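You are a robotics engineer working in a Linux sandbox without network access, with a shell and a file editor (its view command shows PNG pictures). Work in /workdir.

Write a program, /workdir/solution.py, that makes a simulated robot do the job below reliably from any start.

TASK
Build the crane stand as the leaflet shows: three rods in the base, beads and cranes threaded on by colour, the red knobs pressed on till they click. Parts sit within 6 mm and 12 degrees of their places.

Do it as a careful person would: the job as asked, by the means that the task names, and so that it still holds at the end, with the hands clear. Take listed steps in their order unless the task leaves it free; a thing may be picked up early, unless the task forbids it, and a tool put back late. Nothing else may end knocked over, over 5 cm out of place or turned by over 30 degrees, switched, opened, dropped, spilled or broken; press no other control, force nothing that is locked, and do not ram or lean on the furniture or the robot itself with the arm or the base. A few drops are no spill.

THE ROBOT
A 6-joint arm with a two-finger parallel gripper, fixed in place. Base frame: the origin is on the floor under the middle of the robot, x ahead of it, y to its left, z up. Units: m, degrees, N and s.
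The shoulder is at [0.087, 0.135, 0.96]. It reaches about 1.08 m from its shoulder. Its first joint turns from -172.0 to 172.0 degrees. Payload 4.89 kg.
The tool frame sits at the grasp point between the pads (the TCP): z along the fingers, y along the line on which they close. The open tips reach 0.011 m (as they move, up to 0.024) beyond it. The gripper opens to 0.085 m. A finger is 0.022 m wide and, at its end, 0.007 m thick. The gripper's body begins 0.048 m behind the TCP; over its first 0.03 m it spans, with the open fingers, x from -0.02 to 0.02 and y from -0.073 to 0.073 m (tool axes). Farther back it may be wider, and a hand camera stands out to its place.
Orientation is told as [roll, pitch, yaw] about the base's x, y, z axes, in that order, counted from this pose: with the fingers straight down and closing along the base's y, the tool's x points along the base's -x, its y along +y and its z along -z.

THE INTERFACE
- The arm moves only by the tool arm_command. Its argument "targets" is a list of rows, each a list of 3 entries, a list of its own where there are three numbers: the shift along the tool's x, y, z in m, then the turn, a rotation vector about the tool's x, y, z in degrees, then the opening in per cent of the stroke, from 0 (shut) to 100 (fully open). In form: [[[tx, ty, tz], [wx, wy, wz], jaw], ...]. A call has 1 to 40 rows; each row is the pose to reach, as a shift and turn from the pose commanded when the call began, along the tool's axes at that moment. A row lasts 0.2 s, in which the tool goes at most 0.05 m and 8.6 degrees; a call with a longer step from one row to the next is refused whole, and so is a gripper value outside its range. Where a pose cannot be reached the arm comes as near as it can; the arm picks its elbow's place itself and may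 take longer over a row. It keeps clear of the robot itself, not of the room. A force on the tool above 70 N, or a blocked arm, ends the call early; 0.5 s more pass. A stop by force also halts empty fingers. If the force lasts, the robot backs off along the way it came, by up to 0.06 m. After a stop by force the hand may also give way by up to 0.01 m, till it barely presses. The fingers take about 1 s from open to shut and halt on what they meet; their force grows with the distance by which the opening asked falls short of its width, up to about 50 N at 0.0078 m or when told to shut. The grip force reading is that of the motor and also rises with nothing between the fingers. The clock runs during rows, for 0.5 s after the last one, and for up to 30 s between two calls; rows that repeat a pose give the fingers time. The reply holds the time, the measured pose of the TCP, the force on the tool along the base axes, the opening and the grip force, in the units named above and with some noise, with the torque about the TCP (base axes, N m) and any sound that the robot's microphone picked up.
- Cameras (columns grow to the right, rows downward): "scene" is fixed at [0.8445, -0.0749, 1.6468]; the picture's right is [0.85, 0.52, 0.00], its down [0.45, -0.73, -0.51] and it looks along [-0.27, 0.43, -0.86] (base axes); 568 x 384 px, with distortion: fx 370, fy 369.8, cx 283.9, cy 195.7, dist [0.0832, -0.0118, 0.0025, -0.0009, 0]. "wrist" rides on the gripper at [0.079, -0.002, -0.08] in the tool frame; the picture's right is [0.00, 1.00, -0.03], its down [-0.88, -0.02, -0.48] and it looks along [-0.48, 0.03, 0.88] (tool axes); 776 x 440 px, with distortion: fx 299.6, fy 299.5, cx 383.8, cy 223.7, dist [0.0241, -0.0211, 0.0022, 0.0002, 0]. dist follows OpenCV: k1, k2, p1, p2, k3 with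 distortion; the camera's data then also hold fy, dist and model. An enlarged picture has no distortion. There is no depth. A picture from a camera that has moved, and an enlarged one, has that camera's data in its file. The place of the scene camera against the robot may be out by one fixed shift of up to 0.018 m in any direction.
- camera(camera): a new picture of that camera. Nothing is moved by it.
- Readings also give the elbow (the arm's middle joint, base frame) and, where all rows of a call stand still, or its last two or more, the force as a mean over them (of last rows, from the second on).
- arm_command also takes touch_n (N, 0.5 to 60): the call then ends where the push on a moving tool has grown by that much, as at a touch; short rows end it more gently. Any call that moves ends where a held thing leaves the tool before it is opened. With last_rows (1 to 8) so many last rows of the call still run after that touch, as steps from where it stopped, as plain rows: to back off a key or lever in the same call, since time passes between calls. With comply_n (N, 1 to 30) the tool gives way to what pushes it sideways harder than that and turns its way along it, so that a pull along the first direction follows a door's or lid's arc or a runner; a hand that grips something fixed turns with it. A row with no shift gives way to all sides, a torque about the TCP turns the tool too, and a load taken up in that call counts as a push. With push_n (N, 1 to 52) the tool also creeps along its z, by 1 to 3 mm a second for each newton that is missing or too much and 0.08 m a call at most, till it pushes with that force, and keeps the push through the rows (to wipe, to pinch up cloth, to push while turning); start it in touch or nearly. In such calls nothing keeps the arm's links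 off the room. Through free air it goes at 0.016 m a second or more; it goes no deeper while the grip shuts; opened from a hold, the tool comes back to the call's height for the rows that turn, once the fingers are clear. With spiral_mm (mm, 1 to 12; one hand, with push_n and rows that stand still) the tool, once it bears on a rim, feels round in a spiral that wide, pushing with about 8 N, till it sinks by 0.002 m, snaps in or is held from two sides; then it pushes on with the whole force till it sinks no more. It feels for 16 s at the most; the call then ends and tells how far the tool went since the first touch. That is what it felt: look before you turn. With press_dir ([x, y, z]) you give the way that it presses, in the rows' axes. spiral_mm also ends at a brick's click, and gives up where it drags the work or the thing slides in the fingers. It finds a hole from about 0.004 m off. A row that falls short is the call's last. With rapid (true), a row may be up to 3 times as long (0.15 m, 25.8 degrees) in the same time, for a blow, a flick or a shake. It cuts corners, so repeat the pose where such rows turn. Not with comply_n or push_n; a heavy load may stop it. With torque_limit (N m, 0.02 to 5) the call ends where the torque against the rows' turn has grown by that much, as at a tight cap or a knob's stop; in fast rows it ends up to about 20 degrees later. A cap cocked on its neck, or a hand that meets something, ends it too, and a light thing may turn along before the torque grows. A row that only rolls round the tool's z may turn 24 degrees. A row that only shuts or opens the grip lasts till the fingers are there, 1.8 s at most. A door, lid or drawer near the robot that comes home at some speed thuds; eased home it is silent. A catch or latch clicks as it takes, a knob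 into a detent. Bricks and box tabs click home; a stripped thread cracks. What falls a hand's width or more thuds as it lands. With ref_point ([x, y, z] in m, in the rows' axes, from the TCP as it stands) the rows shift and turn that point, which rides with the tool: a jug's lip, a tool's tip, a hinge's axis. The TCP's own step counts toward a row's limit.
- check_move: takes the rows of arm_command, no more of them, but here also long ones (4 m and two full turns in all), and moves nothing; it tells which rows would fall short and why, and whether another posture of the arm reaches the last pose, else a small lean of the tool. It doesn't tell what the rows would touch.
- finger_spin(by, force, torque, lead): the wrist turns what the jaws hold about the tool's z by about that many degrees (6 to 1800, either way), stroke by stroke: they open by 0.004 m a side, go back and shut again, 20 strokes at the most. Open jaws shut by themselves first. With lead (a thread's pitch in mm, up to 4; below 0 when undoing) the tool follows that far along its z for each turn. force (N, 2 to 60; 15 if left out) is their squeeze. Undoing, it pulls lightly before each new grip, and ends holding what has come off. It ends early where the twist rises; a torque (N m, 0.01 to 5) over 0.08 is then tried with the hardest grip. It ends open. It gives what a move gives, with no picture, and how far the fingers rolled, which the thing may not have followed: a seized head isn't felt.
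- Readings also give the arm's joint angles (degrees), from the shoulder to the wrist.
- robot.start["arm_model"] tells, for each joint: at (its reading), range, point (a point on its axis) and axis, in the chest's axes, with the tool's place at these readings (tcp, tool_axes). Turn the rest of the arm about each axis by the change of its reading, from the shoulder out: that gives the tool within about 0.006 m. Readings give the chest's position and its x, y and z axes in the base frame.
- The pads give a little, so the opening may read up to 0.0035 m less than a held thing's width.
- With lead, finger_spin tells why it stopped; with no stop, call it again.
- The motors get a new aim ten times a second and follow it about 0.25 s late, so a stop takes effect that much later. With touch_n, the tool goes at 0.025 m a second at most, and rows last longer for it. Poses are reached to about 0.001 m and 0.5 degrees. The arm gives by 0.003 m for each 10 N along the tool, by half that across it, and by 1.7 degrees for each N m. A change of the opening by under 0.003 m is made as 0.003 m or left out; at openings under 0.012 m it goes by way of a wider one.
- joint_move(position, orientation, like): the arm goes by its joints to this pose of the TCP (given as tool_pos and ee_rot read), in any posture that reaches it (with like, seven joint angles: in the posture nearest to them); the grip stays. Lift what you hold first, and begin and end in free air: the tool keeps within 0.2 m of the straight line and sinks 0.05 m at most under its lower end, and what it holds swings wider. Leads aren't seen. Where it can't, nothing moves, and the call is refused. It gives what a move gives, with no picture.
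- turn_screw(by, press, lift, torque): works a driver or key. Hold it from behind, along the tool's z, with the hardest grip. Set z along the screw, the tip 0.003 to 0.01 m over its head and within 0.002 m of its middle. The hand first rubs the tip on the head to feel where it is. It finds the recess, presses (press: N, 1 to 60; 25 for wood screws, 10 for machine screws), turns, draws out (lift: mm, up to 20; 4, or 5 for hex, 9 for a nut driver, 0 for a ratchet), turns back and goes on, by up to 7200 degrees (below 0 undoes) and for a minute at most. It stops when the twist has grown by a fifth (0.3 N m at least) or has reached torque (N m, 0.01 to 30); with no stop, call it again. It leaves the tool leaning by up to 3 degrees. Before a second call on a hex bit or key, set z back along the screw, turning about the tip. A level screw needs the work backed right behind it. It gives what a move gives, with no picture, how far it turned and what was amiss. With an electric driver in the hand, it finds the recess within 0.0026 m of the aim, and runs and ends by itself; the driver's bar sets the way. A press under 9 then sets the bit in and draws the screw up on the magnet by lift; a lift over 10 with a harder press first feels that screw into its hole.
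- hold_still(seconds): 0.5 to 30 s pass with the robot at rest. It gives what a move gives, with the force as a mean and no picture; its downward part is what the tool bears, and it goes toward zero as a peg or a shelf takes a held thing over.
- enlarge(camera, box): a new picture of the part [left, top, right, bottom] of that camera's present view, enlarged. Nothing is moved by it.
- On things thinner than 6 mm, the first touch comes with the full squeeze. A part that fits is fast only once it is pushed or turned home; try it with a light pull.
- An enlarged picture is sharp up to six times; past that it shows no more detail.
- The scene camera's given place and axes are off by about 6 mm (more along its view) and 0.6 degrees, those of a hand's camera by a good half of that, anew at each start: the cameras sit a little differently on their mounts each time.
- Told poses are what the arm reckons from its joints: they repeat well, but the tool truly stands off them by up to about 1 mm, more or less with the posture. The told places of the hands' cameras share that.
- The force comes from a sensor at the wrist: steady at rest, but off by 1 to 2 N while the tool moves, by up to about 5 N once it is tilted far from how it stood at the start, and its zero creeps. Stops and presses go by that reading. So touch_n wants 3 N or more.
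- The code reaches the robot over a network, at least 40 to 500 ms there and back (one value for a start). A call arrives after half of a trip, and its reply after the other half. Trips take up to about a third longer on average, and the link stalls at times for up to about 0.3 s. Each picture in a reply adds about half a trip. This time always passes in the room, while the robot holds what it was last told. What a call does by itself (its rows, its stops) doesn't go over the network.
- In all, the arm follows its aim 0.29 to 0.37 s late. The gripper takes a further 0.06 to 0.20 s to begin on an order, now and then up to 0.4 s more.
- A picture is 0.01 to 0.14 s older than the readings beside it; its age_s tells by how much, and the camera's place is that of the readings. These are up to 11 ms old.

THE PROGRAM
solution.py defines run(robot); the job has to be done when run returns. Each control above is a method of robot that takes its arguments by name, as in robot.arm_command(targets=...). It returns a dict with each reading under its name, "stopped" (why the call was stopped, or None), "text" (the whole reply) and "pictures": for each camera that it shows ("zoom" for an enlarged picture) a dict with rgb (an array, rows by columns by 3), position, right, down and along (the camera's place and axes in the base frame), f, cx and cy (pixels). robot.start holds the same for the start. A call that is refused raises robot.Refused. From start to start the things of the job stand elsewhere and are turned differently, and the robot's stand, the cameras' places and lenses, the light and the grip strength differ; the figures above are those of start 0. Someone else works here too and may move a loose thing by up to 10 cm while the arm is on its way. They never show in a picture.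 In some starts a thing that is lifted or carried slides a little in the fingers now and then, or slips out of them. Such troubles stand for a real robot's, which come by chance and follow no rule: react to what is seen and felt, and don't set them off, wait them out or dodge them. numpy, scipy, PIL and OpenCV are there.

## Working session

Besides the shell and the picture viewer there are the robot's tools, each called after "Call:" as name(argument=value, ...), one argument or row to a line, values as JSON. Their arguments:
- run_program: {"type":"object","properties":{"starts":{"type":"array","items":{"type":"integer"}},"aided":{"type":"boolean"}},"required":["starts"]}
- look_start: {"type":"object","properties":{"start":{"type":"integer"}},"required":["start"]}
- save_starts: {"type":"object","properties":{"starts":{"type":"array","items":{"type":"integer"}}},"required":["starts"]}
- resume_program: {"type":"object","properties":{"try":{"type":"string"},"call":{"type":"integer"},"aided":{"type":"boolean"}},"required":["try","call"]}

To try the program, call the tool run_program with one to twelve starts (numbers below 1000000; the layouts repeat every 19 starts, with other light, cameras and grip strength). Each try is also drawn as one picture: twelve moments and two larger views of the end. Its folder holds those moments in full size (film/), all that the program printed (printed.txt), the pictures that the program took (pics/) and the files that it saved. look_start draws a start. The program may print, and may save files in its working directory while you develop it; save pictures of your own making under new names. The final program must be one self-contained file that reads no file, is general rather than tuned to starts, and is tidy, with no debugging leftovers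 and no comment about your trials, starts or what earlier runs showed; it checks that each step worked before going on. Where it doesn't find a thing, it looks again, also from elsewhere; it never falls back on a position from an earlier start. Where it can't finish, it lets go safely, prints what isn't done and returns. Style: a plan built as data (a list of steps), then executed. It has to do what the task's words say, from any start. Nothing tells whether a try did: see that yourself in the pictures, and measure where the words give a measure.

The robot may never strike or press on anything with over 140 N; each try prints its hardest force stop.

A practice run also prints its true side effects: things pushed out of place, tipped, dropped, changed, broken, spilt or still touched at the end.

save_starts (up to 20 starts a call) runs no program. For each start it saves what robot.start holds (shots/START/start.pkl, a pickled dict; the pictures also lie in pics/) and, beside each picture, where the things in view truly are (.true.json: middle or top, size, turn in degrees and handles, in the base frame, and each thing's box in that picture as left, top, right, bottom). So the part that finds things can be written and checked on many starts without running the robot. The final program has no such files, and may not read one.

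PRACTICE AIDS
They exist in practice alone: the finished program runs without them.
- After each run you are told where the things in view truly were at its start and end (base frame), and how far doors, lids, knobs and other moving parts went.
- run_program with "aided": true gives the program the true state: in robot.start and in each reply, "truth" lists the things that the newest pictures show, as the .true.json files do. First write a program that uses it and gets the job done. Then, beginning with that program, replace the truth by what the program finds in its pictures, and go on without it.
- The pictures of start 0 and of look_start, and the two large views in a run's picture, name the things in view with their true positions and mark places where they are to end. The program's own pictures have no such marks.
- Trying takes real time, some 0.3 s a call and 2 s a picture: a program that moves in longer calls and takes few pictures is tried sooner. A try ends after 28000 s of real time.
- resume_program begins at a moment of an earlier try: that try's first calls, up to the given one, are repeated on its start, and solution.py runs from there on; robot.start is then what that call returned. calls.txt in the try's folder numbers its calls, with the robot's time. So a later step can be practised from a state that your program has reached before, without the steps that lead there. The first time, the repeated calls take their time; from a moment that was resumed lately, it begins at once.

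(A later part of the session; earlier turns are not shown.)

Call:
run_program(
  starts=[13,14,1007,1002],
  aided=true,
)

```text
start 13: the program ran to its end; ended at 1167 s after 548 calls; force stops 0; side effects: none; picture: runs/022_start13/film.png
truly, at the start (base frame, m): slate crane base middle [0.569, 0.34, 0.757], turned 23.0 degrees; brass rod middle [0.789, 0.161, 0.821], turned 117.0 degrees; white paper bead middle [0.701, 0.02, 0.763], turned 89.0 degrees; small red crane middle [0.436, 0.642, 0.774], turned 39.0 degrees; white paper bead middle [0.755, 0.157, 0.763], turned -130.0 degrees; small green crane middle [0.284, 0.52, 0.774], turned 39.0 degrees; brass rod middle [0.821, 0.156, 0.821], turned 79.0 degrees; white paper bead middle [0.769, -0.109, 0.763], turned 78.0 degrees; small yellow crane middle [0.432, 0.492, 0.774], turned 39.0 degrees; white paper bead middle [0.753, -0.046, 0.763], turned -77.0 degrees; small orange crane middle [0.356, 0.431, 0.774], turned 39.0 degrees; brass rod middle [0.872, 0.093, 0.821], turned 10.0 degrees; white paper bead middle [0.795, -0.068, 0.763], turned -166.0 degrees; small purple crane middle [0.507, 0.553, 0.774], turned 39.0 degrees; white paper bead middle [0.842, -0.037, 0.763], turned 176.0 degrees; small blue crane middle [0.36, 0.581, 0.774], turned 39.0 degrees
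truly, at the end (base frame, m): slate crane base middle [0.569, 0.34, 0.757], turned 23.0 degrees; white paper bead middle [0.671, 0.384, 0.838], turned 149.0 degrees; small red crane middle [0.465, 0.295, 0.818], turned 23.0 degrees; white paper bead middle [0.672, 0.385, 0.782], turned -111.0 degrees; small green crane middle [0.466, 0.295, 0.873], turned 22.0 degrees; white paper bead middle [0.569, 0.34, 0.838], turned 109.0 degrees; small yellow crane middle [0.569, 0.34, 0.818], turned 24.0 degrees; white paper bead middle [0.466, 0.295, 0.782], turned -81.0 degrees; small orange crane middle [0.568, 0.34, 0.873], turned 22.0 degrees; brass rod middle [0.672, 0.385, 0.821], turned 116.0 degrees; white paper bead middle [0.568, 0.34, 0.782], turned -164.0 degrees; small purple crane middle [0.672, 0.384, 0.818], turned 23.0 degrees; white paper bead middle [0.466, 0.295, 0.838], turned -151.0 degrees; small blue crane middle [0.671, 0.384, 0.873], turned 22.0 degrees; red end knob middle [0.569, 0.34, 0.892], turned -159.0 degrees; red end knob middle [0.672, 0.385, 0.894], turned 9.0 degrees
The crane stand is built.

start 14: the program ran to its end; ended at 979 s after 510 calls; force stops 0; side effects: none; picture: runs/022_start14/film.png
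truly, at the start (base frame, m): slate crane base middle [0.659, 0.363, 0.761], turned 107.0 degrees; brass rod middle [0.883, 0.309, 0.825], turned -178.0 degrees; white paper bead middle [0.789, 0.09, 0.768], turned -9.0 degrees; small red crane middle [0.529, 0.812, 0.771], turned 43.0 degrees; white paper bead middle [0.828, 0.241, 0.768], turned 118.0 degrees; small green crane middle [0.317, 0.574, 0.779], turned 46.0 degrees; brass rod middle [0.933, 0.283, 0.825], turned 15.0 degrees; white paper bead middle [0.863, 0.159, 0.768], turned 12.0 degrees; small yellow crane middle [0.466, 0.565, 0.779], turned 46.0 degrees; white paper bead middle [0.879, 0.201, 0.768], turned -150.0 degrees; small orange crane middle [0.399, 0.495, 0.779], turned 46.0 degrees; brass rod middle [0.98, 0.233, 0.825], turned 78.0 degrees; white paper bead middle [0.806, 0.204, 0.768], turned -137.0 degrees; small blue crane middle [0.384, 0.644, 0.779], turned 46.0 degrees; white paper bead middle [0.966, 0.162, 0.768], turned -77.0 degrees; small purple crane middle [0.614, 0.744, 0.771], turned 152.0 degrees
truly, at the end (base frame, m): slate crane base middle [0.659, 0.363, 0.761], turned 107.0 degrees; white paper bead middle [0.627, 0.469, 0.787], turned 0.0 degrees; small red crane middle [0.627, 0.47, 0.822], turned -74.0 degrees; white paper bead middle [0.693, 0.256, 0.787], turned 119.0 degrees; small green crane middle [0.628, 0.47, 0.877], turned -73.0 degrees; white paper bead middle [0.628, 0.47, 0.842], turned -38.0 degrees; small yellow crane middle [0.66, 0.363, 0.822], turned -73.0 degrees; white paper bead middle [0.659, 0.362, 0.787], turned -48.0 degrees; small orange crane middle [0.659, 0.363, 0.877], turned -72.0 degrees; white paper bead middle [0.66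, 0.363, 0.842], turned -78.0 degrees; small blue crane middle [0.692, 0.255, 0.822], turned -73.0 degrees; white paper bead middle [0.693, 0.255, 0.842], turned -53.0 degrees; small purple crane middle [0.693, 0.256, 0.877], turned -73.0 degrees; red end knob middle [0.627, 0.47, 0.896], turned 44.0 degrees; red end knob middle [0.692, 0.255, 0.898], turned -24.0 degrees; red end knob middle [0.659, 0.363, 0.896], turned -149.0 degrees
The crane stand is built.

start 1007: the program ran to its end; ended at 2418 s after 1010 calls; force stops 0; side effects: none; picture: runs/022_start1007/film.png
truly, at the start (base frame, m): slate crane base middle [0.603, 0.394, 0.754], turned -49.0 degrees; brass rod middle [0.834, 0.298, 0.822], turned -14.0 degrees; white paper bead middle [0.732, 0.181, 0.761], turned -123.0 degrees; small red crane middle [0.49, 0.753, 0.764], turned -126.0 degrees; white paper bead middle [0.725, 0.106, 0.761], turned 120.0 degrees; small purple crane middle [0.431, 0.646, 0.772], turned 47.0 degrees; brass rod middle [0.88, 0.265, 0.822], turned 66.0 degrees; white paper bead middle [0.799, 0.14, 0.761], turned -20.0 degrees; small yellow crane middle [0.362, 0.571, 0.772], turned 47.0 degrees; white paper bead middle [0.785, 0.221, 0.761], turned 8.0 degrees; small orange crane middle [0.292, 0.496, 0.772], turned 47.0 degrees; brass rod middle [0.93, 0.249, 0.822], turned 76.0 degrees; white paper bead middle [0.815, 0.105, 0.761], turned -147.0 degrees; small blue crane middle [0.274, 0.652, 0.772], turned 47.0 degrees; white paper bead middle [0.898, 0.152, 0.761], turned -79.0 degrees; small green crane middle [0.204, 0.577, 0.772], turned 47.0 degrees
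truly, at the end (base frame, m): slate crane base middle [0.603, 0.394, 0.754], turned -49.0 degrees; white paper bead middle [0.604, 0.394, 0.839], turned -138.0 degrees; small red crane middle [0.525, 0.483, 0.818], turned -49.0 degrees; white paper bead middle [0.525, 0.483, 0.781], turned 142.0 degrees; small purple crane middle [0.525, 0.483, 0.876], turned -49.0 degrees; white paper bead middle [0.603, 0.394, 0.781], turned 44.0 degrees; small yellow crane middle [0.603, 0.394, 0.818], turned -49.0 degrees; white paper bead middle [0.525, 0.483, 0.839], turned 2.0 degrees; small orange crane middle [0.604, 0.394, 0.876], turned -48.0 degrees; brass rod middle [0.68, 0.303, 0.822], turned 77.0 degrees; white paper bead middle [0.681, 0.305, 0.781], turned -140.0 degrees; small blue crane middle [0.68, 0.304, 0.818], turned -50.0 degrees; white paper bead middle [0.679, 0.303, 0.839], turned -50.0 degrees; small green crane middle [0.68, 0.3, 0.877], turned -65.0 degrees; red end knob middle [0.525, 0.483, 0.896], turned -116.0 degrees; red end knob middle [0.677, 0.284, 0.875], turned 71.0 degrees
Stopped: no knob is to be seen. Not done: put the knob (right); press the knob (right); straighten the cranes.

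start 1002: the program ran to its end; ended at 1184 s after 510 calls; force stops 0; side effects: crane knob0 was dropped, not set down; picture: runs/022_start1002/film.png
truly, at the start (base frame, m): slate crane base middle [0.659, 0.363, 0.761], turned 107.0 degrees; brass rod middle [0.883, 0.309, 0.825], turned -178.0 degrees; white paper bead middle [0.789, 0.09, 0.768], turned -9.0 degrees; small red crane middle [0.529, 0.812, 0.771], turned 43.0 degrees; white paper bead middle [0.828, 0.241, 0.768], turned 118.0 degrees; small green crane middle [0.317, 0.574, 0.779], turned 46.0 degrees; brass rod middle [0.933, 0.283, 0.825], turned 15.0 degrees; white paper bead middle [0.863, 0.159, 0.768], turned 12.0 degrees; small yellow crane middle [0.466, 0.565, 0.779], turned 46.0 degrees; white paper bead middle [0.879, 0.201, 0.768], turned -150.0 degrees; small orange crane middle [0.399, 0.495, 0.779], turned 46.0 degrees; brass rod middle [0.98, 0.233, 0.825], turned 78.0 degrees; white paper bead middle [0.806, 0.204, 0.768], turned -137.0 degrees; small blue crane middle [0.384, 0.644, 0.779], turned 46.0 degrees; white paper bead middle [0.966, 0.162, 0.768], turned -77.0 degrees; small purple crane middle [0.614, 0.744, 0.771], turned 152.0 degrees
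truly, at the end (base frame, m): slate crane base middle [0.659, 0.363, 0.761], turned 107.0 degrees; white paper bead middle [0.692, 0.256, 0.842], turned 14.0 degrees; small red crane middle [0.627, 0.47, 0.822], turned -73.0 degrees; small green crane middle [0.627, 0.47, 0.877], turned -73.0 degrees; white paper bead middle [0.692, 0.255, 0.787], turned -40.0 degrees; small yellow crane middle [0.659, 0.363, 0.822], turned -72.0 degrees; white paper bead middle [0.627, 0.47, 0.787], turned -125.0 degrees; small orange crane middle [0.66, 0.363, 0.877], turned -74.0 degrees; brass rod middle [0.692, 0.255, 0.825], turned 93.0 degrees; white paper bead middle [0.627, 0.47, 0.842], turned -41.0 degrees; small blue crane middle [0.692, 0.255, 0.822], turned -77.0 degrees; small purple crane middle [0.692, 0.255, 0.877], turned -61.0 degrees; red end knob middle [0.663, 0.441, 0.784], turned 26.0 degrees; red end knob middle [0.659, 0.363, 0.896], turned 93.0 degrees; red end knob middle [0.627, 0.47, 0.896], turned -136.0 degrees; crane stand leaflet middle [0.887, 0.639, 0.881], turned -40.0 degrees
Stopped: gave up on: put the knob (right). Not done: put the knob (right); press the knob (right); straighten
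```

```bash
cd /workdir && cat src/h_plan.py
```

```text
# ---------------------------------------------------------------- choosing grips

# The point of a standing part's axis that is gripped (mm below its top), how far the
# fingertips reach past it at the most, and by how much the fingers squeeze.
GRIPS = {"rod": (18, 14, 3.6), "bead": (9.4, 11, 2), "crane": (4.5, 5, 2), "knob": (6.5, 9, 4)}
HOVER, LIFT = 14 * MM, 20 * MM
STEEPEST_TILT, DETOUR_COST = 62, 120


@dataclass
class Grip:
    """The hand on a part. It also holds when it stops short by the slack; with a skew
    (degrees), the part turns as the fingers close, so that its place is lost."""
    cost: float
    place: np.ndarray
    hand: np.ndarray
    slack: float
    skew: float = 0.0

    def held(self, hand):
        """The part's place in the tool frame once the pads have centred it."""
        place = inverse(hand) @ self.place
        axis = place[:3, 2]
        return place if self.skew else pose(place[:3, 3] * (1, 0, 1),
                                            swing(axis, axis * (1, 0, 1)) @ place[:3, :3])


@dataclass
class Grasp:
    """A grip with a free way in; `aside` is where the part must be set down for a better one."""
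    cost: float
    part: Part
    grip: Grip
    opening: float
    entry: np.ndarray
    aside: np.ndarray = None


@dataclass
class Stance:
    """How the hand holds a part over a post; `hand` has the part's lower end at the origin."""
    cost: float
    hand: np.ndarray
    drop: float
    views: list


def top_grips(part):
    """Grips that come from the part's upper end."""
    sort = part.sort
    below, deepest, _ = np.multiply(GRIPS[sort.kind], MM)
    height = sort.length - below
    for side, tilt in itertools.product(range(0, 360, 15), (0, -10, 10, -20, 20, -30, 30, -42, 42)):
        askew = abs(wrap(2 * side)) / 2 if sort.kind == "crane" else 0
        cos, sin, _ = heading(abs(tilt))
        bite = min(deepest - 2.5 * MM * ramp(askew, 15, 45), (height - (3 + 11 * sin) * MM) / cos)
        hand = pose(height * UP, hand_axes(side, tilt)) @ pose((bite - finger_reach(sort.width)) * UP)
        yield Grip(0.3 * abs(tilt) + 0.5 * askew, part.place, part.place @ hand, bite / 2)


def low_grips(part):
    """Grips on a round part in any position, with the fingertips close to what it rests on.
    A lying rod is so thin that they go down until they touch."""
    sort, is_rod = part.sort, part.sort.kind == "rod"
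    places = [part.place] + [part.place @ sort.end_over_end] * (sort.kind == "bead")
    shares = (0.7, 0.55, 0.85, 0.4, 0.25) if is_rod else (0.5,)
    for place, (rank, share), swerve, tilt, nudge in itertools.product(
            places, enumerate(shares), range(0, 360, 180 if is_rod else 15),
            (0, 20, -20, 32, -32, 45, -45, 56, 70), (0,) if is_rod else (0, 6, -6)):
        spot, side = apply(place, share * sort.length * UP), bearing(place[:3, 2]) + swerve
        axes, (cos, sin, _) = hand_axes(side, tilt), heading(abs(tilt))
        depth = min(spot[2] - part.lowest + (2.5 if is_rod else -1.5) * MM, 9 * MM)
        ahead = np.clip(depth / np.tan(np.radians(2 * abs(tilt) + 1)), -depth, 11 * MM * cos)
        tips = (spot + (np.sign(tilt) * (11 * MM * cos - ahead) + nudge * MM) * heading(side)
                + (11 * MM * sin - depth) * UP)
        skew = abs(angle_between(axes[:, 1], place[:3, 2]) - 90)
        yield Grip(4 * rank + 2 * abs(nudge) + 0.2 * min(skew, 90 - skew), place,
                   pose(tips, axes) @ pose(-finger_reach(sort.width) * UP),
                   depth + 2 * MM - 0.3 * sort.width, skew * (skew > 10))


def pushing_hands(scale):
    """(cost, the hand's pose on a crane) with the shut fingertips at a wing, the tail or the neck.
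    The narrow sides of the pads push most exactly."""
    limbs = (((0, 42, 18), 0), ((0, -42, 18), 0), ((-31, 0, 26), 15), ((27, 0, 24), 15))
    for (spot, cost), lean, swerve, roll in itertools.product(
            limbs, (20, 45, 60, 72), (0, 30, -30, 60, -60), (90, -90, 0, 180)):
        tips = pose(np.array(spot) * MM * scale) @ turn(UP, bearing(np.array(spot)) + swerve) @ turn(Y_AXIS, lean)
        yield (cost + abs(swerve) / 3 + 20 * (roll % 180 == 0),
               tips @ pose(axes=hand_axes(roll)) @ pose(-finger_reach(0) * UP))


class Planner:
    """Chooses grips that are free and in reach both where a part lies and where it goes."""

    def __init__(self, pilot):
        self.pilot, self.bench, self.arm = pilot, pilot.bench, pilot.arm
        self.kinematics = pilot.kinematics
        self.tried = []

    def awkwardness(self, hand):
        roll = self.kinematics.solve(hand)[0][0, 5]
        change = norm(turn_vector(self.arm.aim[:3, :3].T @ hand[:3, :3]))
        nearby = norm((self.arm.aim - hand)[:2, 3]) < 0.1
        return (0.3 * angle_between(hand[:3, 2], -UP) + 0.03 * abs(roll) + 0.05 * change * nearby
                + 500 * self.pilot.overreach(hand))

    def stance(self, load, post):
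        """The best way to bring a part (in the tool frame) down on a post, or None."""
        bench, sort = self.bench, load.sort
        unseen = sort.kind == "rod" and not self.pilot.eye.sees(pose(), sort.width, load.place[:3, 3])
        if unseen or angle_between(load.place[:3, 2], -UP) > STEEPEST_TILT:
            return None
        entry, seat, rod = bench.entry(post), bench.seat(sort, post), bench.stacks[post][:1]
        cloud = bench.obstacles(*rod)
        shaft = apply(rod[0].place, rod[0].sort.skin) if rod else np.zeros((0, 3))
        spins = [bearing(bench.base[:3, 0])] if sort.kind == "crane" else range(0, 360, 15)
        hands = [turn(UP, spin) @ inverse(load.place) for spin in spins]
        costs = [self.awkwardness(shifted(hand, entry)) for hand in hands]

        def is_clear(hand):
            return (self.pilot.clearance(hand, sort.width + 8 * MM, cloud) > 3.5 * MM
                    and self.pilot.clearance(hand, sort.width + 4 * MM, shaft) > 3.5 * MM)

        for k in np.argsort(costs):
            above, way = shifted(hands[k], entry + HOVER * UP), line_points(entry, seat, 3 * MM)
            if not self.kinematics.reaches([above, shifted(hands[k], seat)]):
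                continue
            clear = list(itertools.takewhile(lambda p: is_clear(shifted(hands[k], p)), way))
            if len(clear) < min(len(way), 9):
                continue
            views = self.pilot.viewpoints(above, sort.width, entry, load)
            if views:
                drop = (clear[-1] - seat)[2]
                cost = costs[k] + (25 + drop / MM) * (sort.kind == "crane" and drop > 0)
                return Stance(cost, hands[k], drop, views)
        return None

    def setdown(self, load, hand):
        """A pose that leans like this one and puts a held part on a clearing, or None.
        If the part is left lying, the hand must be able to come at it from its top end."""
        pilot, cloud, options = self.pilot, self.bench.obstacles(), []
        for (rank, spot), spin in itertools.product(enumerate(self.bench.clearings), range(0, 360, 30)):
            turned = turn(UP, spin) @ hand
            part = Part(load.sort, turned @ load.place)
            there = shifted(turned, self.bench.on_mat(spot) - np.r_[part.middle[:2], part.lowest])
            if self.kinematics.reaches(there):
                options.append((2 * rank + self.awkwardness(there), there))
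        for _, there in sorted(options, key=lambda option: option[0]):
            part = Part(load.sort, there @ load.place)
            hands = [there, shifted(there, 0.06 * UP)]
            if not part.upright:
                hands.append(pose(part.middle + 0.02 * UP, hand_axes(bearing(-part.place[:3, 2]), 45)))
            axis = apply(part.place, line_points(0 * UP, load.sort.length * UP, 0.02))
            if (all(pilot.is_free(hand, 0.03, cloud) for hand in hands)
                    and norm(axis[:, None] - cloud).min() > (0.06 if load.sort.kind == "crane" else 0.04)):
                return there
        return None

    def detour(self, grip, load):
        """(cost, pose) for setting a part down where it is easier to take, best of all upright."""
        upright, kind = inverse(load.place), load.sort.kind
        ways = [(0, upright)] * (kind != "rod")
        ways += [(30, upright @ turn(Y_AXIS, tip)) for tip in (90, -90)] * (kind != "crane")
        for cost, hand in [(60, grip.hand)] if grip.skew else ways:
            there = self.setdown(load, hand) if angle_between(hand[:3, 2], -UP) < STEEPEST_TILT else None
            if there is not None:
                return DETOUR_COST + cost, there
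        return np.inf, None

    def way_in(self, grip, load, cloud):
        """(room, opening, the pose to come from): from above, or else along the fingers."""
        sort, hand, clearance = load.sort, grip.hand, self.pilot.clearance
        own = apply(grip.place, sort.skin)
        cloud = cloud[cloud[:, 2] > own[:, 2].min() + 2.5 * MM]

        def room_at(offset):
            there = shifted(hand, offset)
            return min(clearance(there, opening, cloud), 3 * clearance(there, opening, own))

        span = np.dot(heading(grip.skew), (sort.width, sort.length, 0))
        for opening in span + np.array([10, 7, 5]) * MM:
            room = room_at(0)
            if room > 6 * MM:
                break
        lowest = min(apply(hand, (x, 0, finger_reach(sort.width)))[2] for x in (-0.011, 0.011))
        above = (min(own[:, 2].max() - lowest, 0.035) + HOVER) * UP
        for back in above, 0.01 * UP - 0.07 * hand[:3, 2]:
            entry = shifted(hand, back)
            if room > MM and self.kinematics.reaches([shifted(entry, LIFT * UP), hand]):
                least = min(*map(room_at, line_points(0 * back, back, 0.01)),
                            *(clearance(shifted(entry, rise * UP), opening, cloud, load)
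                              for rise in np.arange(0, 0.13, 0.015)))
                if least > np.clip(room / 2, MM, 4 * MM):
                    return least, opening, entry
        return 0.0, opening, hand

    def failures(self, hand):
        """How often a grip like this one has been tried in vain."""
        return sum(norm(apply(hand, 0.02 * UP) - apply(other, 0.02 * UP)) < 0.014
                   and abs(hand[:3, 1] @ other[:3, 1]) > 0.8 for other in self.tried)

    def best_grasp(self, grips, part, post):
        sort, cloud, best = part.sort, self.bench.obstacles(part), None
        options = [(grip.cost + self.awkwardness(grip.hand) + 200 * self.failures(grip.hand), grip)
                   for grip in grips if self.kinematics.reaches(grip.hand)]
        for cost, grip in sorted(options, key=lambda option: option[0] + 200 * (option[1].skew > 0)):
            limit = best.cost - 4 if best else np.inf
            if cost + DETOUR_COST * (grip.skew > 0) > limit:
                continue
            load = Part(sort, grip.held(grip.hand))
            room, opening, entry = self.way_in(grip, load, cloud)
            cost += 6 * max(7 - room / MM, 0)
            if room < MM or cost > limit:
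                continue
            stance = None if grip.skew else self.stance(load, post)
            if not stance and cost + DETOUR_COST > limit:
                continue
            extra, aside = (stance.cost, None) if stance else self.detour(grip, load)
            if cost + extra < limit:
                best = Grasp(cost + extra, part, grip, opening, entry, aside)
        return best

    def grasp(self, part, post):
        """The best way to take a part that is to go on a post, or None."""
        is_crane = part.sort.kind == "crane"
        grasp = self.best_grasp(top_grips(part), part, post) if is_crane or part.upright else None
        return grasp if grasp or is_crane else self.best_grasp(low_grips(part), part, post)

    def press(self, knob):
        """The pose in which the shut fingertips rest on a knob, or None."""
        top, cloud = apply(knob.place, knob.sort.length * UP), self.bench.obstacles(knob)
        for tilt, side in itertools.product((0, -8, -16, -28), (0, 45, -45, 90, -90)):
            tips = pose(top, hand_axes(bearing(self.kinematics.hub - top) + side, tilt))
            hand = tips @ pose((-9 * MM * (tilt != 0), 0, -finger_reach(0)))
            if all(self.pilot.is_free(shifted(hand, rise * UP), 0, cloud) for rise in (0, 0.03)):
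                return hand
        return None

    def stroke(self, crane, angle):
        """Poses in which the shut fingers come in, push a crane round its rod by as much
        of an angle as there is room for, and leave; or None."""
        pilot, cloud, best = self.pilot, self.bench.obstacles(crane), (np.inf, None)
        own = apply(crane.place, crane.sort.shape.surface(MM))

        def carried(hand, degrees, back=0.0):
            return crane.place @ turn(UP, np.sign(angle) * degrees) @ hand @ pose(-back * UP)

        def is_free(hand):
            return self.kinematics.reaches(hand) and pilot.clearance(hand, 0, cloud) > 4 * MM

        options = [(cost + self.awkwardness(carried(hand, 0)), hand)
                   for cost, hand in pushing_hands(self.bench.scale)]
        for cost, hand in sorted(options, key=lambda option: option[0]):
            if cost > best[0] or not self.kinematics.reaches(carried(hand, -25)):
                continue
            touch = next((a for a in range(0, -50, -1) if pilot.clearance(carried(hand, a), 0, own) > 0), 0)
            backs = np.linspace(0.05, 0, 9)
            poses = [carried(hand, touch - 8, back) for back in backs]
            if not touch or pilot.clearance(poses[-1], 0, own) < 2 * MM or not all(map(is_free, poses)):
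                continue
            turns = list(itertools.takewhile(lambda a: is_free(carried(hand, touch + a)),
                                             line_points([-6], [abs(angle) + 2.5], 2.5)[:, 0]))
            if turns and turns[-1] > 3:
                poses += [carried(hand, touch + a) for a in turns + turns[-1:] * 2]
                poses += [carried(hand, touch + turns[-1] - 8, back) for back in [0, *backs[::-1]]]
                if cost + abs(angle) - turns[-1] < best[0] and self.kinematics.reaches(poses):
                    best = cost + abs(angle) - turns[-1], poses
        return best[1]


def focus(part):
    """The point of a part that matters for the grip."""
    return apply(part.place, part.sort.length * UP * (0.88 if part.sort.kind == "rod" else 0.6))
```

```bash
cd /workdir && cat src/i_scout.py src/g_bench.py
```

```text
# ---------------------------------------------------------------- looking round

KIT = {"rod": 3, "bead": 6, "knob": 3, "crane": 1, "ring": 3, "peg": 12}
CLOSE_FIELD = {"rod": 0.075, "bead": 0.065, "knob": 0.065, "crane": 0.125}


def look_over_table(arm, eye, scene, span, height):
    """Pictures along an arc round the place that the scene camera is aimed at, two more
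    that look out over it, and that place."""
    hub, along = arm.kinematics.hub * (1, 1, 0), np.array(scene["along"])
    aimed_at = scene["position"] + along * (height - 0.45 - scene["position"][2]) / along[2]
    ahead = bearing(aimed_at - hub)

    def picture(side, tilt, level):
        axes = hand_axes(ahead + side + 180, tilt)
        camera = hub + 0.5 * heading(ahead + side) + level * UP
        arm.fly(arm.kinematics.glide(arm.aim, pose(camera - axes @ eye.mount[:3, 3], axes), 0.03))
        return eye.take()

    return ([picture(side, 2, height) for side in range(-span, span + 1, 15)],
            [picture(side, -32, height - 0.05) for side in (16, 0)], hub + 0.72 * heading(ahead))


def survey(arm, eye, scene):
    """Finds the base and the leaflet."""
    start_height = arm.aim[2, 3]
    for _ in range(3):
        arm.fly(arm.kinematics.glide(arm.aim, shifted(arm.aim, 0.04 * UP), 0.03))
        if eye.calibrate():
            break
    else:
        raise CannotFinish("the wrist camera does not show the fingers")
    for span, rise in ((30, 0.18), (45, 0.24), (60, 0.15)):
        overview, outward, centre = look_over_table(arm, eye, scene, span, start_height + rise)
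        centre[2] = rough_level(overview, centre) + 11 * MM
        base = find_base(overview, centre, 0.015 * span)
        leaflet = base and find_leaflet(overview + outward, base.place[2, 3] - BASE_SIZE[2] * MM)
        if leaflet is not None:
            facing = turn(UP, 0 if base.place[:3, 0] @ leaflet[:3, 0] > 0 else 180)
            return Bench(base.place @ facing, base.scale, leaflet), overview
    raise CannotFinish("the base and the leaflet were not both found")


class Scout:
    """Keeps the knowledge of the table up to date."""

    def __init__(self, pilot):
        self.pilot, self.bench, self.arm, self.eye = pilot, pilot.bench, pilot.arm, pilot.eye
        self.searched, self.lost = [], []

    def pictures_from(self, views, point, field, load=None):
        pictures = []
        for view in views:
            if view is not None:
                self.pilot.go(view, load)
                pictures.append(self.eye.take(point, field))
        return pictures

    def read_colours(self):
        bench = self.bench
        for side, elevation in ((0, 50), (20, 40), (-20, 40), (0, 65)):
            middle = apply(bench.leaflet, (-0.085, 0.01, 0))
            view = self.pilot.lookout(middle, 0.48, side, elevation)
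            for picture in self.pictures_from([view], middle, 0.25):
                leaflet, colours = read_leaflet(picture, bench.leaflet, bench.table)
                if colours:
                    bench.leaflet = leaflet
                    return colours
        raise CannotFinish("the colours on the leaflet could not be read")

    def known(self, sort):
        return [part for part in self.bench.loose if part.sort is sort]

    def unbuilt(self, sort):
        return KIT[sort.kind] - sum(part.sort is sort for part in self.bench.built)

    def was_lost(self, part):
        """Whether a part has been sought in vain at this very place."""
        return any(other.sort is part.sort and overlap(part, other) for other in self.lost)

    def register(self, pictures, centre, radius, sorts, fallen=False):
        """Notes the parts in the pictures; clear new sightings displace the others."""
        bench = self.bench
        rises = np.linspace(bench.table, bench.base[2, 3], 4) - centre[2] if fallen else (0,)
        for sort in filter(self.unbuilt, sorts):
            screens = bench.screens() + [(part.sort.shape, part.place) for part in bench.loose
                                         if part.sort.kind == "crane" != sort.kind]
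            older = sorted(self.known(sort), key=lambda part: -norm(part.middle - centre))
            expected = [part for part in older if norm(part.middle - centre) < radius
                        and all(picture.shows(part.middle)[0] for picture in pictures)]
            seen = []
            finder = Finder(sort, pictures, centre, radius, screens, bench.props())
            for fit in finder.find(expected, rises, fallen):
                part = Part(sort, fit.place, fit.evidence > CLEAR_EVIDENCE)
                if not bench.may_be_loose(part):
                    continue
                part.sure |= any(other.sure for other in older if overlap(other, part))
                older = [other for other in older if not overlap(other, part)]
                seen += [part] if part.sure or not self.was_lost(part) else []
            for part in expected:
                part.sure = False
            kept = sorted(seen + older, key=lambda part: not part.sure)[:self.unbuilt(sort)]
            bench.loose = [part for part in bench.loose if part.sort is not sort] + kept
        bench.extent = np.vstack([bench.extent] + [part.middle for part in bench.loose if part.sure])

    def search(self, point):
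        """Looks closely at the table round a point, each time from other sides."""
        bench, centre = self.bench, self.bench.on_mat(point)
        visits = sum(norm(centre - other) < 0.05 for other in self.searched)
        self.searched.append(centre)
        self.arm.set_gap(WIDE_OPEN)
        views = self.pilot.lookouts(centre, (0.4, 0.32)[visits % 2], (0, 25, -25)[visits % 3])
        pictures = self.pictures_from(views, centre, 0.35)
        if len(pictures) > 1:
            sorts = bench.sorts_of("crane", "rod", "bead", "knob")
            self.register(pictures, centre, 0.22, sorts + bench.sorts_of("ring", "peg"))
            self.register(pictures, centre, 0.22, self.missing(sorts), fallen=True)

    def missing(self, sorts):
        return [sort for sort in sorts
                if sum(part.sure for part in self.known(sort)) < self.unbuilt(sort)]

    def search_for(self, sorts, point, most):
        """Searches at the point, at unsure sightings and ever farther off until none is missing."""
        bench, hub = self.bench, self.arm.kinematics.hub * (1, 1, 0)
        ahead = bearing(bench.base[:3, 3] - hub)
        places = [hub + radius * heading(ahead + side) for radius, step in ((0.62, 20), (0.86, 16))
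                  for side in np.arange(-3, 4) * step]
        places = [point] + sorted(places, key=lambda place: norm((place - point)[:2]))
        first = len(self.searched)
        while self.missing(sorts) and places and len(self.searched) < first + most:
            hints = [part.middle for sort in self.missing(sorts) for part in self.known(sort)
                     if not part.sure and all(norm((part.middle - other)[:2]) > 0.08
                                              for other in [point] + self.searched[first:])]
            self.search(hints[0] if hints and len(self.searched) > first else places.pop(0))

    def take_stock(self, overview):
        bench = self.bench
        self.register(overview, bench.on_mat(bench.base[:3, 3]), 0.65,
                      bench.sorts_of("crane", "knob", "bead", "ring"))
        for kinds in (("rod", "bead", "knob", "ring"), ("crane",)):
            middles = [part.middle for part in bench.loose if part.sort.kind in kinds]
            self.search_for(bench.sorts_of(*kinds[:3]), np.mean(middles or [bench.base[:3, 3]], 0), 5)
        things = np.vstack([apply(bench.base, bench.base_skin)]
                           + [apply(part.place, part.sort.skin) for part in bench.loose])
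        bench.clearings = find_clearings(overview, bench.on_mat(bench.base[:3, 3]), things)

    def find_base_again(self, load=None):
        bench = self.bench
        middle = bench.base[:3, 3]
        views = [self.pilot.lookout(middle, 0.46, side, 66) for side in (-40, 0, 40)]
        pictures = self.pictures_from(views, middle, 0.55, load)
        fit = find_base(pictures, middle, 0.35) if len(pictures) > 1 else None
        if fit:
            bench.move_base(shifted(fit.place, (middle[2] - fit.place[2, 3]) * UP))

    def fit_in_place(self, part, pictures):
        """The fit of a part that is thought to sit on a rod, turned any way."""
        sort, frame = part.sort, pose(part.middle)
        others = [(other.sort.shape, other.place) for other in self.bench.built
                  if other is not part and other.sort.kind != "rod" and other.middle[2] > part.middle[2]]
        rough, sharp = ([Match(sort.shape, p.coarse(part.middle, detail), sort.hue, others)
                         for p in pictures] for detail in (1.3, 3.5))
        spins, turn_sd = (range(0, 180, 12), (1, 1, 10)) if sort.kind == "crane" else ([0], 0)
        shift_sd = np.array([2, 2, 2 if len(pictures) > 1 else 0.02]) * MM
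        fit = max((refine(rough, part.place @ turn(UP, spin), shift_sd, turn_sd, (7, 4, 2), frame)
                   for spin in spins), key=lambda fit: fit.evidence)
        ways = Part(sort, fit.place).lookalikes() if sort.kind == "crane" else [fit.place]
        fit = max((refine(sharp, way, shift_sd, turn_sd, (4, 3, 2), frame) for way in ways),
                  key=lambda fit: fit.evidence)
        if fit.score < GOOD_FIT or norm((fit.place - part.place)[:3, 3]) > 6 * MM:
            return None
        part.place = pose(part.place[:3, 3]) @ turn(UP, bearing(fit.place[:3, 0]))
        return fit

    def view_posts(self, posts, sides, elevation):
        """For each of these posts, pictures from the nearer long side of the stand."""
        bench, shots = self.bench, []
        points = [bench.hole(post) + bench.mm(75) * UP for post in posts]
        middle = np.mean(points, 0)
        front = wrap(2 * (bearing(bench.base[:3, 1]) - bearing(self.arm.kinematics.hub - middle))) / 2
        for side in sides:
            view = self.pilot.lookout(middle, 0.28, np.clip(front, -65, 65) + side, elevation)
            if view is not None:
                self.pilot.go(view)
                shots.append([self.eye.take(point, 0.17) for point in points])
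        return [[row[k] for row in shots] for k in range(len(posts))]

    def sees_in_place(self, part, pictures):
        if part.sort.kind != "rod":
            return self.fit_in_place(part, pictures) is not None
        tip = part.place @ pose(part.sort.length * UP)
        fit = measure_tip(tip, 30, pictures, np.array([5, 5, 0]) * MM)
        return fit.score > FAIR_FIT

    def sight_cranes(self, elevation):
        """For each crane on the stand, the turn that would make it face as the leaflet shows."""
        bench, turns = self.bench, {}
        for stack, pictures in zip(bench.stacks, self.view_posts(range(3), (-22, 22), elevation)):
            for crane in [part for part in stack[::-1] if part.sort.kind == "crane"]:
                if not self.sees_in_place(crane, pictures):
                    self.find_base_again()
                    raise Setback(f"the {crane.sort.name} is not seen in its place")
                turns[crane] = wrap(bearing(bench.base[:3, 0]) - bearing(crane.place[:3, 0]))
        return turns

    def sight_post(self, post, pictures):
        """Measures where the next part goes in; False if that is not seen where expected."""
        bench, stack = self.bench, self.bench.stacks[post]
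        entry = bench.entry(post)
        if not stack:
            fit = measure_shape(Shape(hole_mesh(), bench.scale), None, pose(entry), pictures, 8 * MM)
            if fit.worst > FAIR_FIT:
                bench.base = shifted(bench.base, fit.place[:3, 3] - entry)
            return fit.worst > FAIR_FIT
        rod, reach = stack[0], np.array([6, 6, 1.5]) * MM
        bare = (entry - bench.seat(bench.sorts["bead"], post))[2]
        if bare < 0.02:
            crane = self.fit_in_place(stack[-1], pictures)
            if crane is None:
                return False
            top = apply(crane.place, stack[-1].sort.length * UP)
            entry, reach = top + bare * rod.place[:3, 2], np.full(3, 1.5 * MM)
        fit = measure_tip(pose(entry, rod.place[:3, :3]), min(bare / MM - 2, 30), pictures, reach)
        if fit.worst > FAIR_FIT:
            entry = fit.place[:3, 3]
        elif bare >= 0.02:
            return False
        axis = unit(entry - rod.place[:3, 3])
        rod.place = pose(entry - rod.sort.length * axis, swing(UP, axis))
        return True

    def sight_load(self, load):
        """Measures how the part sits in the fingers, where it may have slid."""
        picture = self.eye.take(apply(self.arm.at @ load.place, 0.015 * UP),
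                                0.075 if load.sort.kind in ("rod", "crane") else 0.055)
        load.place = fit_in_hand(load, picture)

    def note_touch(self, rod, sunk):
        """The foot of a held rod met the base when it was thought to be sunk this far.
        That tells how far it is along the camera's line of sight."""
        foot = rod.place[:3, 3]
        ray = foot - self.eye.mount[:3, 3]
        rod.place = swung_to(rod, foot + ray * sunk / (self.arm.at[2, :3] @ ray))


# ---------------------------------------------------------------- what is known of the table

class Bench:
    """Where the things stand, and how far the hand stays from them."""

    def __init__(self, base, scale, leaflet):
        self.base, self.scale, self.leaflet = base, scale, leaflet
        self.base_shape, self.sheet = Shape(base_mesh(), scale), Shape(sheet_mesh())
        self.base_skin, self.sheet_skin = self.base_shape.surface(7 * MM), self.sheet.surface(15 * MM)
        sorts = [Sort(kind, scale) for kind in ("rod", "bead", "knob", "ring", "peg")]
        sorts += [Sort("crane", scale, colour) for colour in CRANE_HUES]
        self.sorts = {sort.name: sort for sort in sorts}
        self.loose, self.stacks, self.clearings = [], [[], [], []], []
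        self.extent = np.vstack([np.zeros(3), apply(base, self.base_shape.vertices),
                                 apply(leaflet, self.sheet.vertices)])

    def sorts_of(self, *kinds):
        return [sort for kind in kinds for sort in self.sorts.values() if sort.kind == kind]

    def mm(self, size):
        return size * MM * self.scale

    @property
    def table(self):
        return self.base[2, 3] - self.mm(BASE_SIZE[2])

    @property
    def built(self):
        return [part for stack in self.stacks for part in stack]

    def on_mat(self, point):
        return np.r_[point[:2], self.table + MAT_THICKNESS * MM]

    def may_be_loose(self, part):
        """Whether a sighting lies above the table, outside the base, and is no part of the stand."""
        offset = np.abs(apply(inverse(self.base), part.middle))
        over_base = (offset < self.mm(np.array(BASE_SIZE) / 2 - 3))[:2].all()
        return (part.middle[2] > (self.base[2, 3] if over_base else self.table) - 8 * MM
                and not any(built.sort is part.sort and overlap(built, part) for built in self.built))

    def hole(self, post):
        if self.stacks[post]:
            return apply(self.stacks[post][0].place, self.mm(HOLE_DEPTH) * UP)
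        return apply(self.base, (post - 1) * self.mm(HOLE_PITCH) * X_AXIS)

    def entry(self, post):
        """Where the next part goes in: the hole, or the tip of the rod in it."""
        if not self.stacks[post]:
            return self.hole(post)
        rod = self.stacks[post][0]
        return apply(rod.place, rod.sort.length * UP)

    def seat(self, sort, post):
        """Where the lower end of the next part belongs."""
        hole, entry = self.hole(post), self.entry(post)
        if sort.kind in ("rod", "knob"):
            return entry - self.mm(HOLE_DEPTH if sort.kind == "rod" else KNOB_SET_DEPTH) * UP
        rise = self.mm(FOOT_LENGTH - HOLE_DEPTH) + sum(p.sort.length for p in self.stacks[post][1:])
        return hole + (entry - hole) * rise / (entry - hole)[2]

    def move_base(self, base):
        if base[:3, 0] @ self.base[:3, 0] < 0:
            base = base @ turn(UP, 180)
        for part in self.built:
            part.place = base @ inverse(self.base) @ part.place
        self.base = base

    def screens(self):
        """The big things, behind which no part is looked for."""
        return [(self.sheet, self.leaflet)] + [(part.sort.shape, part.place) for part in self.built]

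    def props(self):
        """The base, set a little low so that it hides nothing that lies on it."""
        return [(self.base_shape, shifted(self.base, -4 * MM * UP))]

    def obstacles(self, *without):
        """Points on everything but the given parts; the leaflet is given some room."""
        parts = [part for part in self.loose + self.built if part not in without]
        middle = self.sheet_skin.mean(0)
        sheet = middle + (self.sheet_skin - middle) * 1.05 + 6 * MM * UP
        return np.vstack([apply(self.base, self.base_skin), apply(self.leaflet, sheet)]
                         + [apply(part.place, part.sort.skin) for part in parts])


def box_room(frame, boxes, cloud):
    """The least distance (0.03 at most) of boxes in a frame from points, and each box's bottom."""
    middles, halves = boxes.mean(1), np.diff(boxes, axis=1)[:, 0] / 2
    local = apply(inverse(frame), cloud)
    point, box = np.nonzero(cdist(local, middles) < norm(halves) + 0.03)
    return (norm(np.maximum(np.abs(local[point] - middles[box]) - halves[box], 0)).min(initial=0.03),
            apply(frame, middles)[:, 2] - halves @ np.abs(frame[2, :3]))


class Pilot:
    """Finds free poses and free ways for the hand."""

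    BONE_RADIUS, TIGHTEST = 0.062, 100

    def __init__(self, arm, eye, bench):
        self.arm, self.eye, self.bench, self.kinematics = arm, eye, bench, arm.kinematics
        camera = eye.mount[:3, 3] / MM
        self.body = np.array([[(-20, -45, -78), (20, 45, -48)], [(-57, -45, -160), (45, 45, -78)],
                              [(40, -22, -135), (camera[0], 22, -78)], [camera - 20, camera + 20]])

    def clearance(self, hand, gap, cloud, load=None):
        """The least distance of hand, wrist and load (a part in the tool frame) from the
        points, and of all but the fingertips from the mats; 0.03 at most."""
        mats = self.bench.table + MAT_THICKNESS * MM
        distance, bottoms = box_room(hand, np.concatenate([finger_boxes(gap), self.body]) * MM, cloud)
        bones = self.kinematics.solve(hand)[1][0]
        tall = cloud[cloud[:, 2] > bones[:, 2].min() - 0.1]
        rooms = [distance, np.delete(bottoms, FINGERTIP_BOXES).min() - mats,
                 cdist(tall, bones).min(initial=1) - self.BONE_RADIUS,
                 bones[:, 2].min() - self.BONE_RADIUS - self.bench.table]
        if load is not None:
            corners = load.sort.shape.vertices
            distance, bottoms = box_room(hand @ load.place, np.array([[corners.min(0), corners.max(0)]]), cloud)
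            rooms += [distance, bottoms[0] - mats]
        return min(rooms)

    def overreach(self, hand):
        """How far hand and wrist stand out of the part of the room that is known to be free."""
        sides = heading(np.arange(0.0, 360, 15)).T
        points = np.vstack([apply(hand, self.eye.mount[:3, 3] * (0.5, 1, 1)), hand[:3, 3],
                            self.kinematics.solve(hand)[1][0, :3]])
        return max(((points @ sides).max(0) - (self.bench.extent @ sides).max(0)).max() - 0.06, 0)

    def route(self, goal, load):
        """A way from the present pose that is as low and direct as the things allow."""
        start, cloud, best = self.arm.aim, self.bench.obstacles(), (self.TIGHTEST, None)
        ends = [(end[:3, 3], self.clearance(end, self.arm.gap, cloud, load)) for end in (start, goal)]

        def tightness(hand):
            wanted = min(20 * MM, *(0.8 * room + 0.1 * norm(hand[:3, 3] - end) for end, room in ends))
            return max(wanted / max(self.clearance(hand, self.arm.gap, cloud, load), 0.02 * MM) - 1, 0)

        def corners(hand, height, pull, climb):
            """Up to a height and in toward the robot; straight up for as far as the climb."""
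            rise, inward = max(height - hand[2, 3], 0), unit((self.kinematics.hub - hand[:3, 3]) * (1, 1, 0))
            return [hand, shifted(hand, min(rise, climb) * UP), shifted(hand, rise * UP + pull * inward)]

        low = min(start[2, 3], goal[2, 3])
        bends = [(0, 0), *itertools.product((0.03, 0.08, 0.16, 0.26), (0, 0.14))]
        for way in sorted(((low + rise, *bend) for rise in np.arange(0, 0.45, 0.03) for bend in bends), key=sum):
            stops = corners(start, *way) + corners(goal, *way)[::-1]
            legs = [(a, b) for a, b in zip(stops, stops[1:]) if not np.allclose(a, b, atol=1e-5)]
            probes = [hand for leg in legs for hand in self.kinematics.glide(*leg, 0.012)] + [goal]
            if not self.kinematics.reaches(probes[1:] + [goal]):
                continue
            for cost in itertools.accumulate(map(tightness, probes)):
                if cost > 0.9 * best[0]:
                    break
            else:
                best = cost, legs
            if best[0] < 0.1:
                break
        if best[1] is None:
            raise Setback("there is no free way for the hand")
        step = 0.03 if load is None else 0.02
        return [hand for a, b in best[1] for hand in self.kinematics.glide(a, b, step) + [b]] or [goal]

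    def go(self, goal, load=None):
        self.arm.fly(self.route(goal, load))

    def is_free(self, hand, gap, cloud, load=None):
        return self.kinematics.reaches(hand) and self.clearance(hand, gap, cloud, load) > 9 * MM

    def viewpoints(self, hand, gap, target, load=None):
        """Two free poses above this one, from which the target is seen from two sides."""
        cloud, found = self.bench.obstacles(), []
        across = unit(hand[:3, 1] * (1, 1, 0))
        back = np.cross(across, UP)
        for rise, ahead, side in itertools.product((0.012, 0.045, 0.09), (0.02, -0.025),
                                                   (0.035, -0.035, 0.085, -0.085)):
            view = shifted(hand, rise * UP + ahead * back + side * across)
            hidden = load is not None and load.sort.shape.hides(
                apply(inverse(load.place), self.eye.mount[:3, 3]),
                apply(inverse(view @ load.place), target + 4 * MM * np.vstack([np.eye(3), -np.eye(3)]))
            ).any()
            if hidden or not self.eye.sees(view, gap, target) or not self.is_free(view, gap, cloud, load):
                continue
            for other in found:
                if abs((view - other)[:3, 3] @ across) > 0.045:
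                    return sorted([other, view], key=lambda T: norm((T - self.arm.aim)[:3, 3]))
            found.append(view)
        return None

    def lookouts(self, point, distance, swerve=0):
        """Views of a point from the left, from above and from the right."""
        return [self.lookout(point, distance, side + swerve, elevation)
                for side, elevation in ((-40, 62), (0, 82), (40, 62))]

    def lookout(self, point, distance, side, elevation):
        """A free pose whose camera looks at a point from about this direction, or None."""
        cloud, homeward = self.bench.obstacles(), bearing(self.kinematics.hub - point)
        for aside, flatter, farther in itertools.product((0, 20, -20), (0, 12, -12, 24, -24), (1, 1.25)):
            around, slope = homeward + side + aside, np.radians(elevation - flatter)
            camera = point + distance * farther * (heading(around) * np.cos(slope) + UP * np.sin(slope))
            axes = hand_axes(around, elevation - flatter - 74)
            hand = pose(camera - axes @ self.eye.mount[:3, 3], axes)
            if self.is_free(hand, WIDE_OPEN, cloud) and not self.overreach(hand):
                return hand
        return None
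```

```bash
cd /workdir && for s in 13 14; do echo == $s; cut -c1-150 runs/022_start$s/printed.txt | tail -20; grep -n DROP runs/022_start$s/trace.txt; done; for s in 1007 1002; do echo == $s; cut -c1-150 runs/022_start$s/printed.txt | tail -25; grep -n DROP runs/022_start$s/trace.txt; done; cat dev/trace.py
```

```text
== 13
The crane stand is built.
38:[95 56s] DROP rod [ -63.02 -185.91   27.5 ]
55:[135 80s] DROP bead [-95.01 -49.17 170.62]
190:[473 179s] DROP knob [ 10.99 -50.46 171.02]
== 14
The crane stand is built.
12:[37 29s] DROP rod [-80.48  26.89 156.71]
58:[144 42s] DROP bead [ 36.8   21.96 171.25]
182:[455 104s] DROP knob [147.46  21.97 172.65]
== 1007
Stopped: no knob is to be seen. Not done: put the knob (right); press the knob (right); straighten the cranes.
12:[37 35s] DROP rod [-79.4   12.13 165.07]
53:[134 68s] DROP bead [-79.57  14.3  182.53]
211:[517 364s] DROP knob [184.47  31.54 161.73]
== 1002
Stopped: gave up on: put the knob (right). Not done: put the knob (right); press the knob (right); straighten 
21:[57 32s] DROP rod [ 51.42  46.76 160.78]
46:[116 50s] DROP bead [-82.72  27.36 176.06]
154:[381 114s] DROP knob [-80.28  26.11 174.46]


# ======== dev tracing
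import time as _time, pickle as _pickle, traceback as _tb
np.set_printoptions(precision=2, suppress=True, linewidth=200)
_T0=_time.time(); _N=[0]; _LOG=[]; _PICS=[]; _STATE={}
import builtins as _b
_F=[]
def _say(*a):
    if not _F: _F.append(open('trace.txt','w'))
    _b.print('[%d %.0fs]'%(_N[0],_time.process_time()),*a,flush=True,file=_F[0])
def print(t):
    _say('>>',t)
    if t.startswith(('The','Stopped','Trace')): _b.print(t[-400:] if t.startswith('Trace') else t[:110])
def _d(A,B): return '%s %s'%((A-B)[:3,3]*1000,turn_vector(A[:3,:3]@B[:3,:3].T))
def _fit(f): return 'None' if f is None else 'score %.2f/%.2f at %s lean %.1f yaw %.1f'%(f.score,f.worst,f.place[:3,3]*1000,angle_between(f.place[:3,2],UP),bearing(f.place[:3,0]))
def _overlay(name,shape,place,pictures):
    ims=[]
    for p in pictures:
        im=p.rgb[:,:,::-1].copy(); m=Match(shape,p); m.lay(place)
        for q in m.pixels: cv2.circle(im,tuple(np.round(q*16).astype(int)),14,(255,0,255),-1,cv2.LINE_AA,4)
        ims.append(im)
    if ims: cv2.imwrite('ov_%03d_%s.jpg'%(_N[0],name.replace(' ','_')),np.hstack([i[:440] for i in ims]),[1,88])
def _hook(owner,name,after):
    old=owner[name] if isinstance(owner,dict) else getattr(owner,name)
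    def new(*a,**k):
        g=after(*a,**k); next(g); r=old(*a,**k)
        try: g.send(r)
        except StopIteration: pass
        return r
    owner.__setitem__(name,new) if isinstance(owner,dict) else setattr(owner,name,new)
def _h(owner,name): return lambda f:_hook(owner,name,f)
@_h(globals(),'fit_pads')
def _(p):
    f=yield; _say('pads',_fit(f),turn_vector(f.place[:3,:3]))
@_h(globals(),'find_base')
def _(p,*a):
    f=yield; _say('base',_fit(f),f and f.scale)
@_h(globals(),'measure_part')
def _(part,pictures,*a):
    f=yield; _say('  measure',part.sort.name,_fit(f),'moved',f and (Part(part.sort,f.place).middle-part.middle)*1000)
    _overlay('m_'+part.sort.name,part.sort.shape,f.place if f else part.place,pictures)
@_h(globals(),'measure_shape')
def _(shape,hue,guess,pictures,reach):
    f=yield; _say('    shape',_fit(f),'moved',(f.place-guess)[:3,3]*1000); _overlay('shape',shape,f.place,pictures)
@_h(Scout,'fit_in_place')
def _(s,part,pictures,*a):
    old=part.place; r=yield; f=r or _STATE['fit']; _say('  inplace',part.sort.name,r is not None,'%.2f/%.2f'%(f.score,f.worst),_d(f.place,old)); _overlay('in_'+part.sort.name,part.sort.shape,f.place,pictures)
@_h(Eye,'take')
def _(s,*a):
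    p=yield; _PICS[:]=[p]
@_h(globals(),'refine')
def _(*a,**k):
    _STATE['fit']=yield; _STATE.setdefault('all',[]).append(_STATE['fit'])
@_h(globals(),'fit_in_hand')
def _(load,picture):
    _STATE['all']=[]; L=load.place; r=yield; ax=L[:3,2]; F=np.array([np.cross(Y_AXIS,ax),Y_AXIS,ax]); d=F@(r-L)[:3,3]*1000
    _say('  load','NONE' if r is L else 'SLID' if norm(d)>1.5 else 'kept',load.sort.name,'%.2f'%max(f.score for f in _STATE['all']),d,F@turn_vector(r[:3,:3]@L[:3,:3].T)); _overlay('load',load.sort.shape,picture.hand@r,[picture])
@_h(Builder,'set_down')
def _(s,*a):
    yield; p=s.bench.loose[-1]; _say('  set down',p.sort.name,p.middle*1000,'lean %.0f'%angle_between(p.place[:3,2],UP),'height %.1f'%((p.lowest-s.bench.table)*1000))
@_h(Planner,'stroke')
def _(s,crane,angle):
    r=yield; _say('  stroke',crane.sort.name,'%.1f'%angle,r and (len(r),s.kinematics.solve(r[8])[0][0].round()))
@_h(Scout,'read_colours')
def _(s):
    _say('colours',(yield))
@_h(Scout,'register')
def _(s,pictures,centre,*a,**k):
    yield; _say('register',centre,' '.join('%s%d%s'%(k[:3],len(s.known(v)),'*'*sum(not p.upright for p in s.known(v))+'?'*sum(not p.sure for p in s.known(v) if k!='peg')) for k,v in s.bench.sorts.items()))
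    ims=[]
    for p in pictures[:3]:
        im=p.rgb[:440,:,::-1].copy()
        for part in s.bench.loose:
            m=Match(part.sort.shape,p); m.lay(part.place,120)
            for q in m.pixels: im[min(int(q[1]+.5),439),int(q[0]+.5)]=(255,0,255)
        ims.append(im)
    cv2.imwrite('ov_%03d_reg.jpg'%_N[0],np.hstack(ims),[1,92])
@_h(Builder,'do')
def _(s,step):
    _say('STEP',step); yield
@_h(Builder,'take')
def _(s,g):
    h=g.grip.hand; _say('  take cost %.0f tilt %.0f skew %.0f open %.1f'%(g.cost,angle_between(h[:3,2],-UP)*np.sign(h[2,0]+1e-9),g.grip.skew,g.opening*1000),'aside' if g.aside is not None else '','in',(g.entry-h)[:3,3].round(3)*1000,'q',s.arm.kinematics.solve(h)[0][0].round()); yield
    _say('  taken gap %.2f width %.2f'%(s.arm.gap*1000,g.part.sort.width*1000))
@_h(Builder,'lower')
def _(s,st,post,*a):
    r=yield; _say('  lower',r,a[0],'drop %.1f'%(st.drop*1000),'vs seat',((s.arm.at@s.load.place)[:3,3]-s.bench.seat(s.load.sort,post))*1000,'F',s.arm.force,'q',s.arm.kinematics.solve(s.arm.at)[0][0].round())
class _Robot:
    def __init__(s,r): s.r=r; s.start=r.start; s.Refused=r.Refused
    def __getattr__(s,name):
        def call(**k):
            _N[0]+=1; r=getattr(s.r,name)(**k)
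            e={a:b for a,b in r.items() if a not in('pictures','text')}
            e['pictures']={c:{a:b for a,b in p.items() if a!='rgb'} for c,p in r.get('pictures',{}).items()}
            _LOG.append((name,k,e))
            if r.get('stopped') or r.get('heard'): _say('    !',(r.get('stopped') or '')[:70],r.get('heard'),np.array(r.get('force')),np.array(r.get('tool_pos'))*1000)
            return r
        return call
_run=run
def run(robot):
    try: _run(_Robot(robot))
    except Exception: print(_tb.format_exc())
    _say('END real %.0f s'%(_time.time()-_T0),_LOG[-1][2].get('clock'))
    if type(robot).__name__!='Replay': _pickle.dump((robot.start,_LOG),open('calls.pkl','wb'))
```

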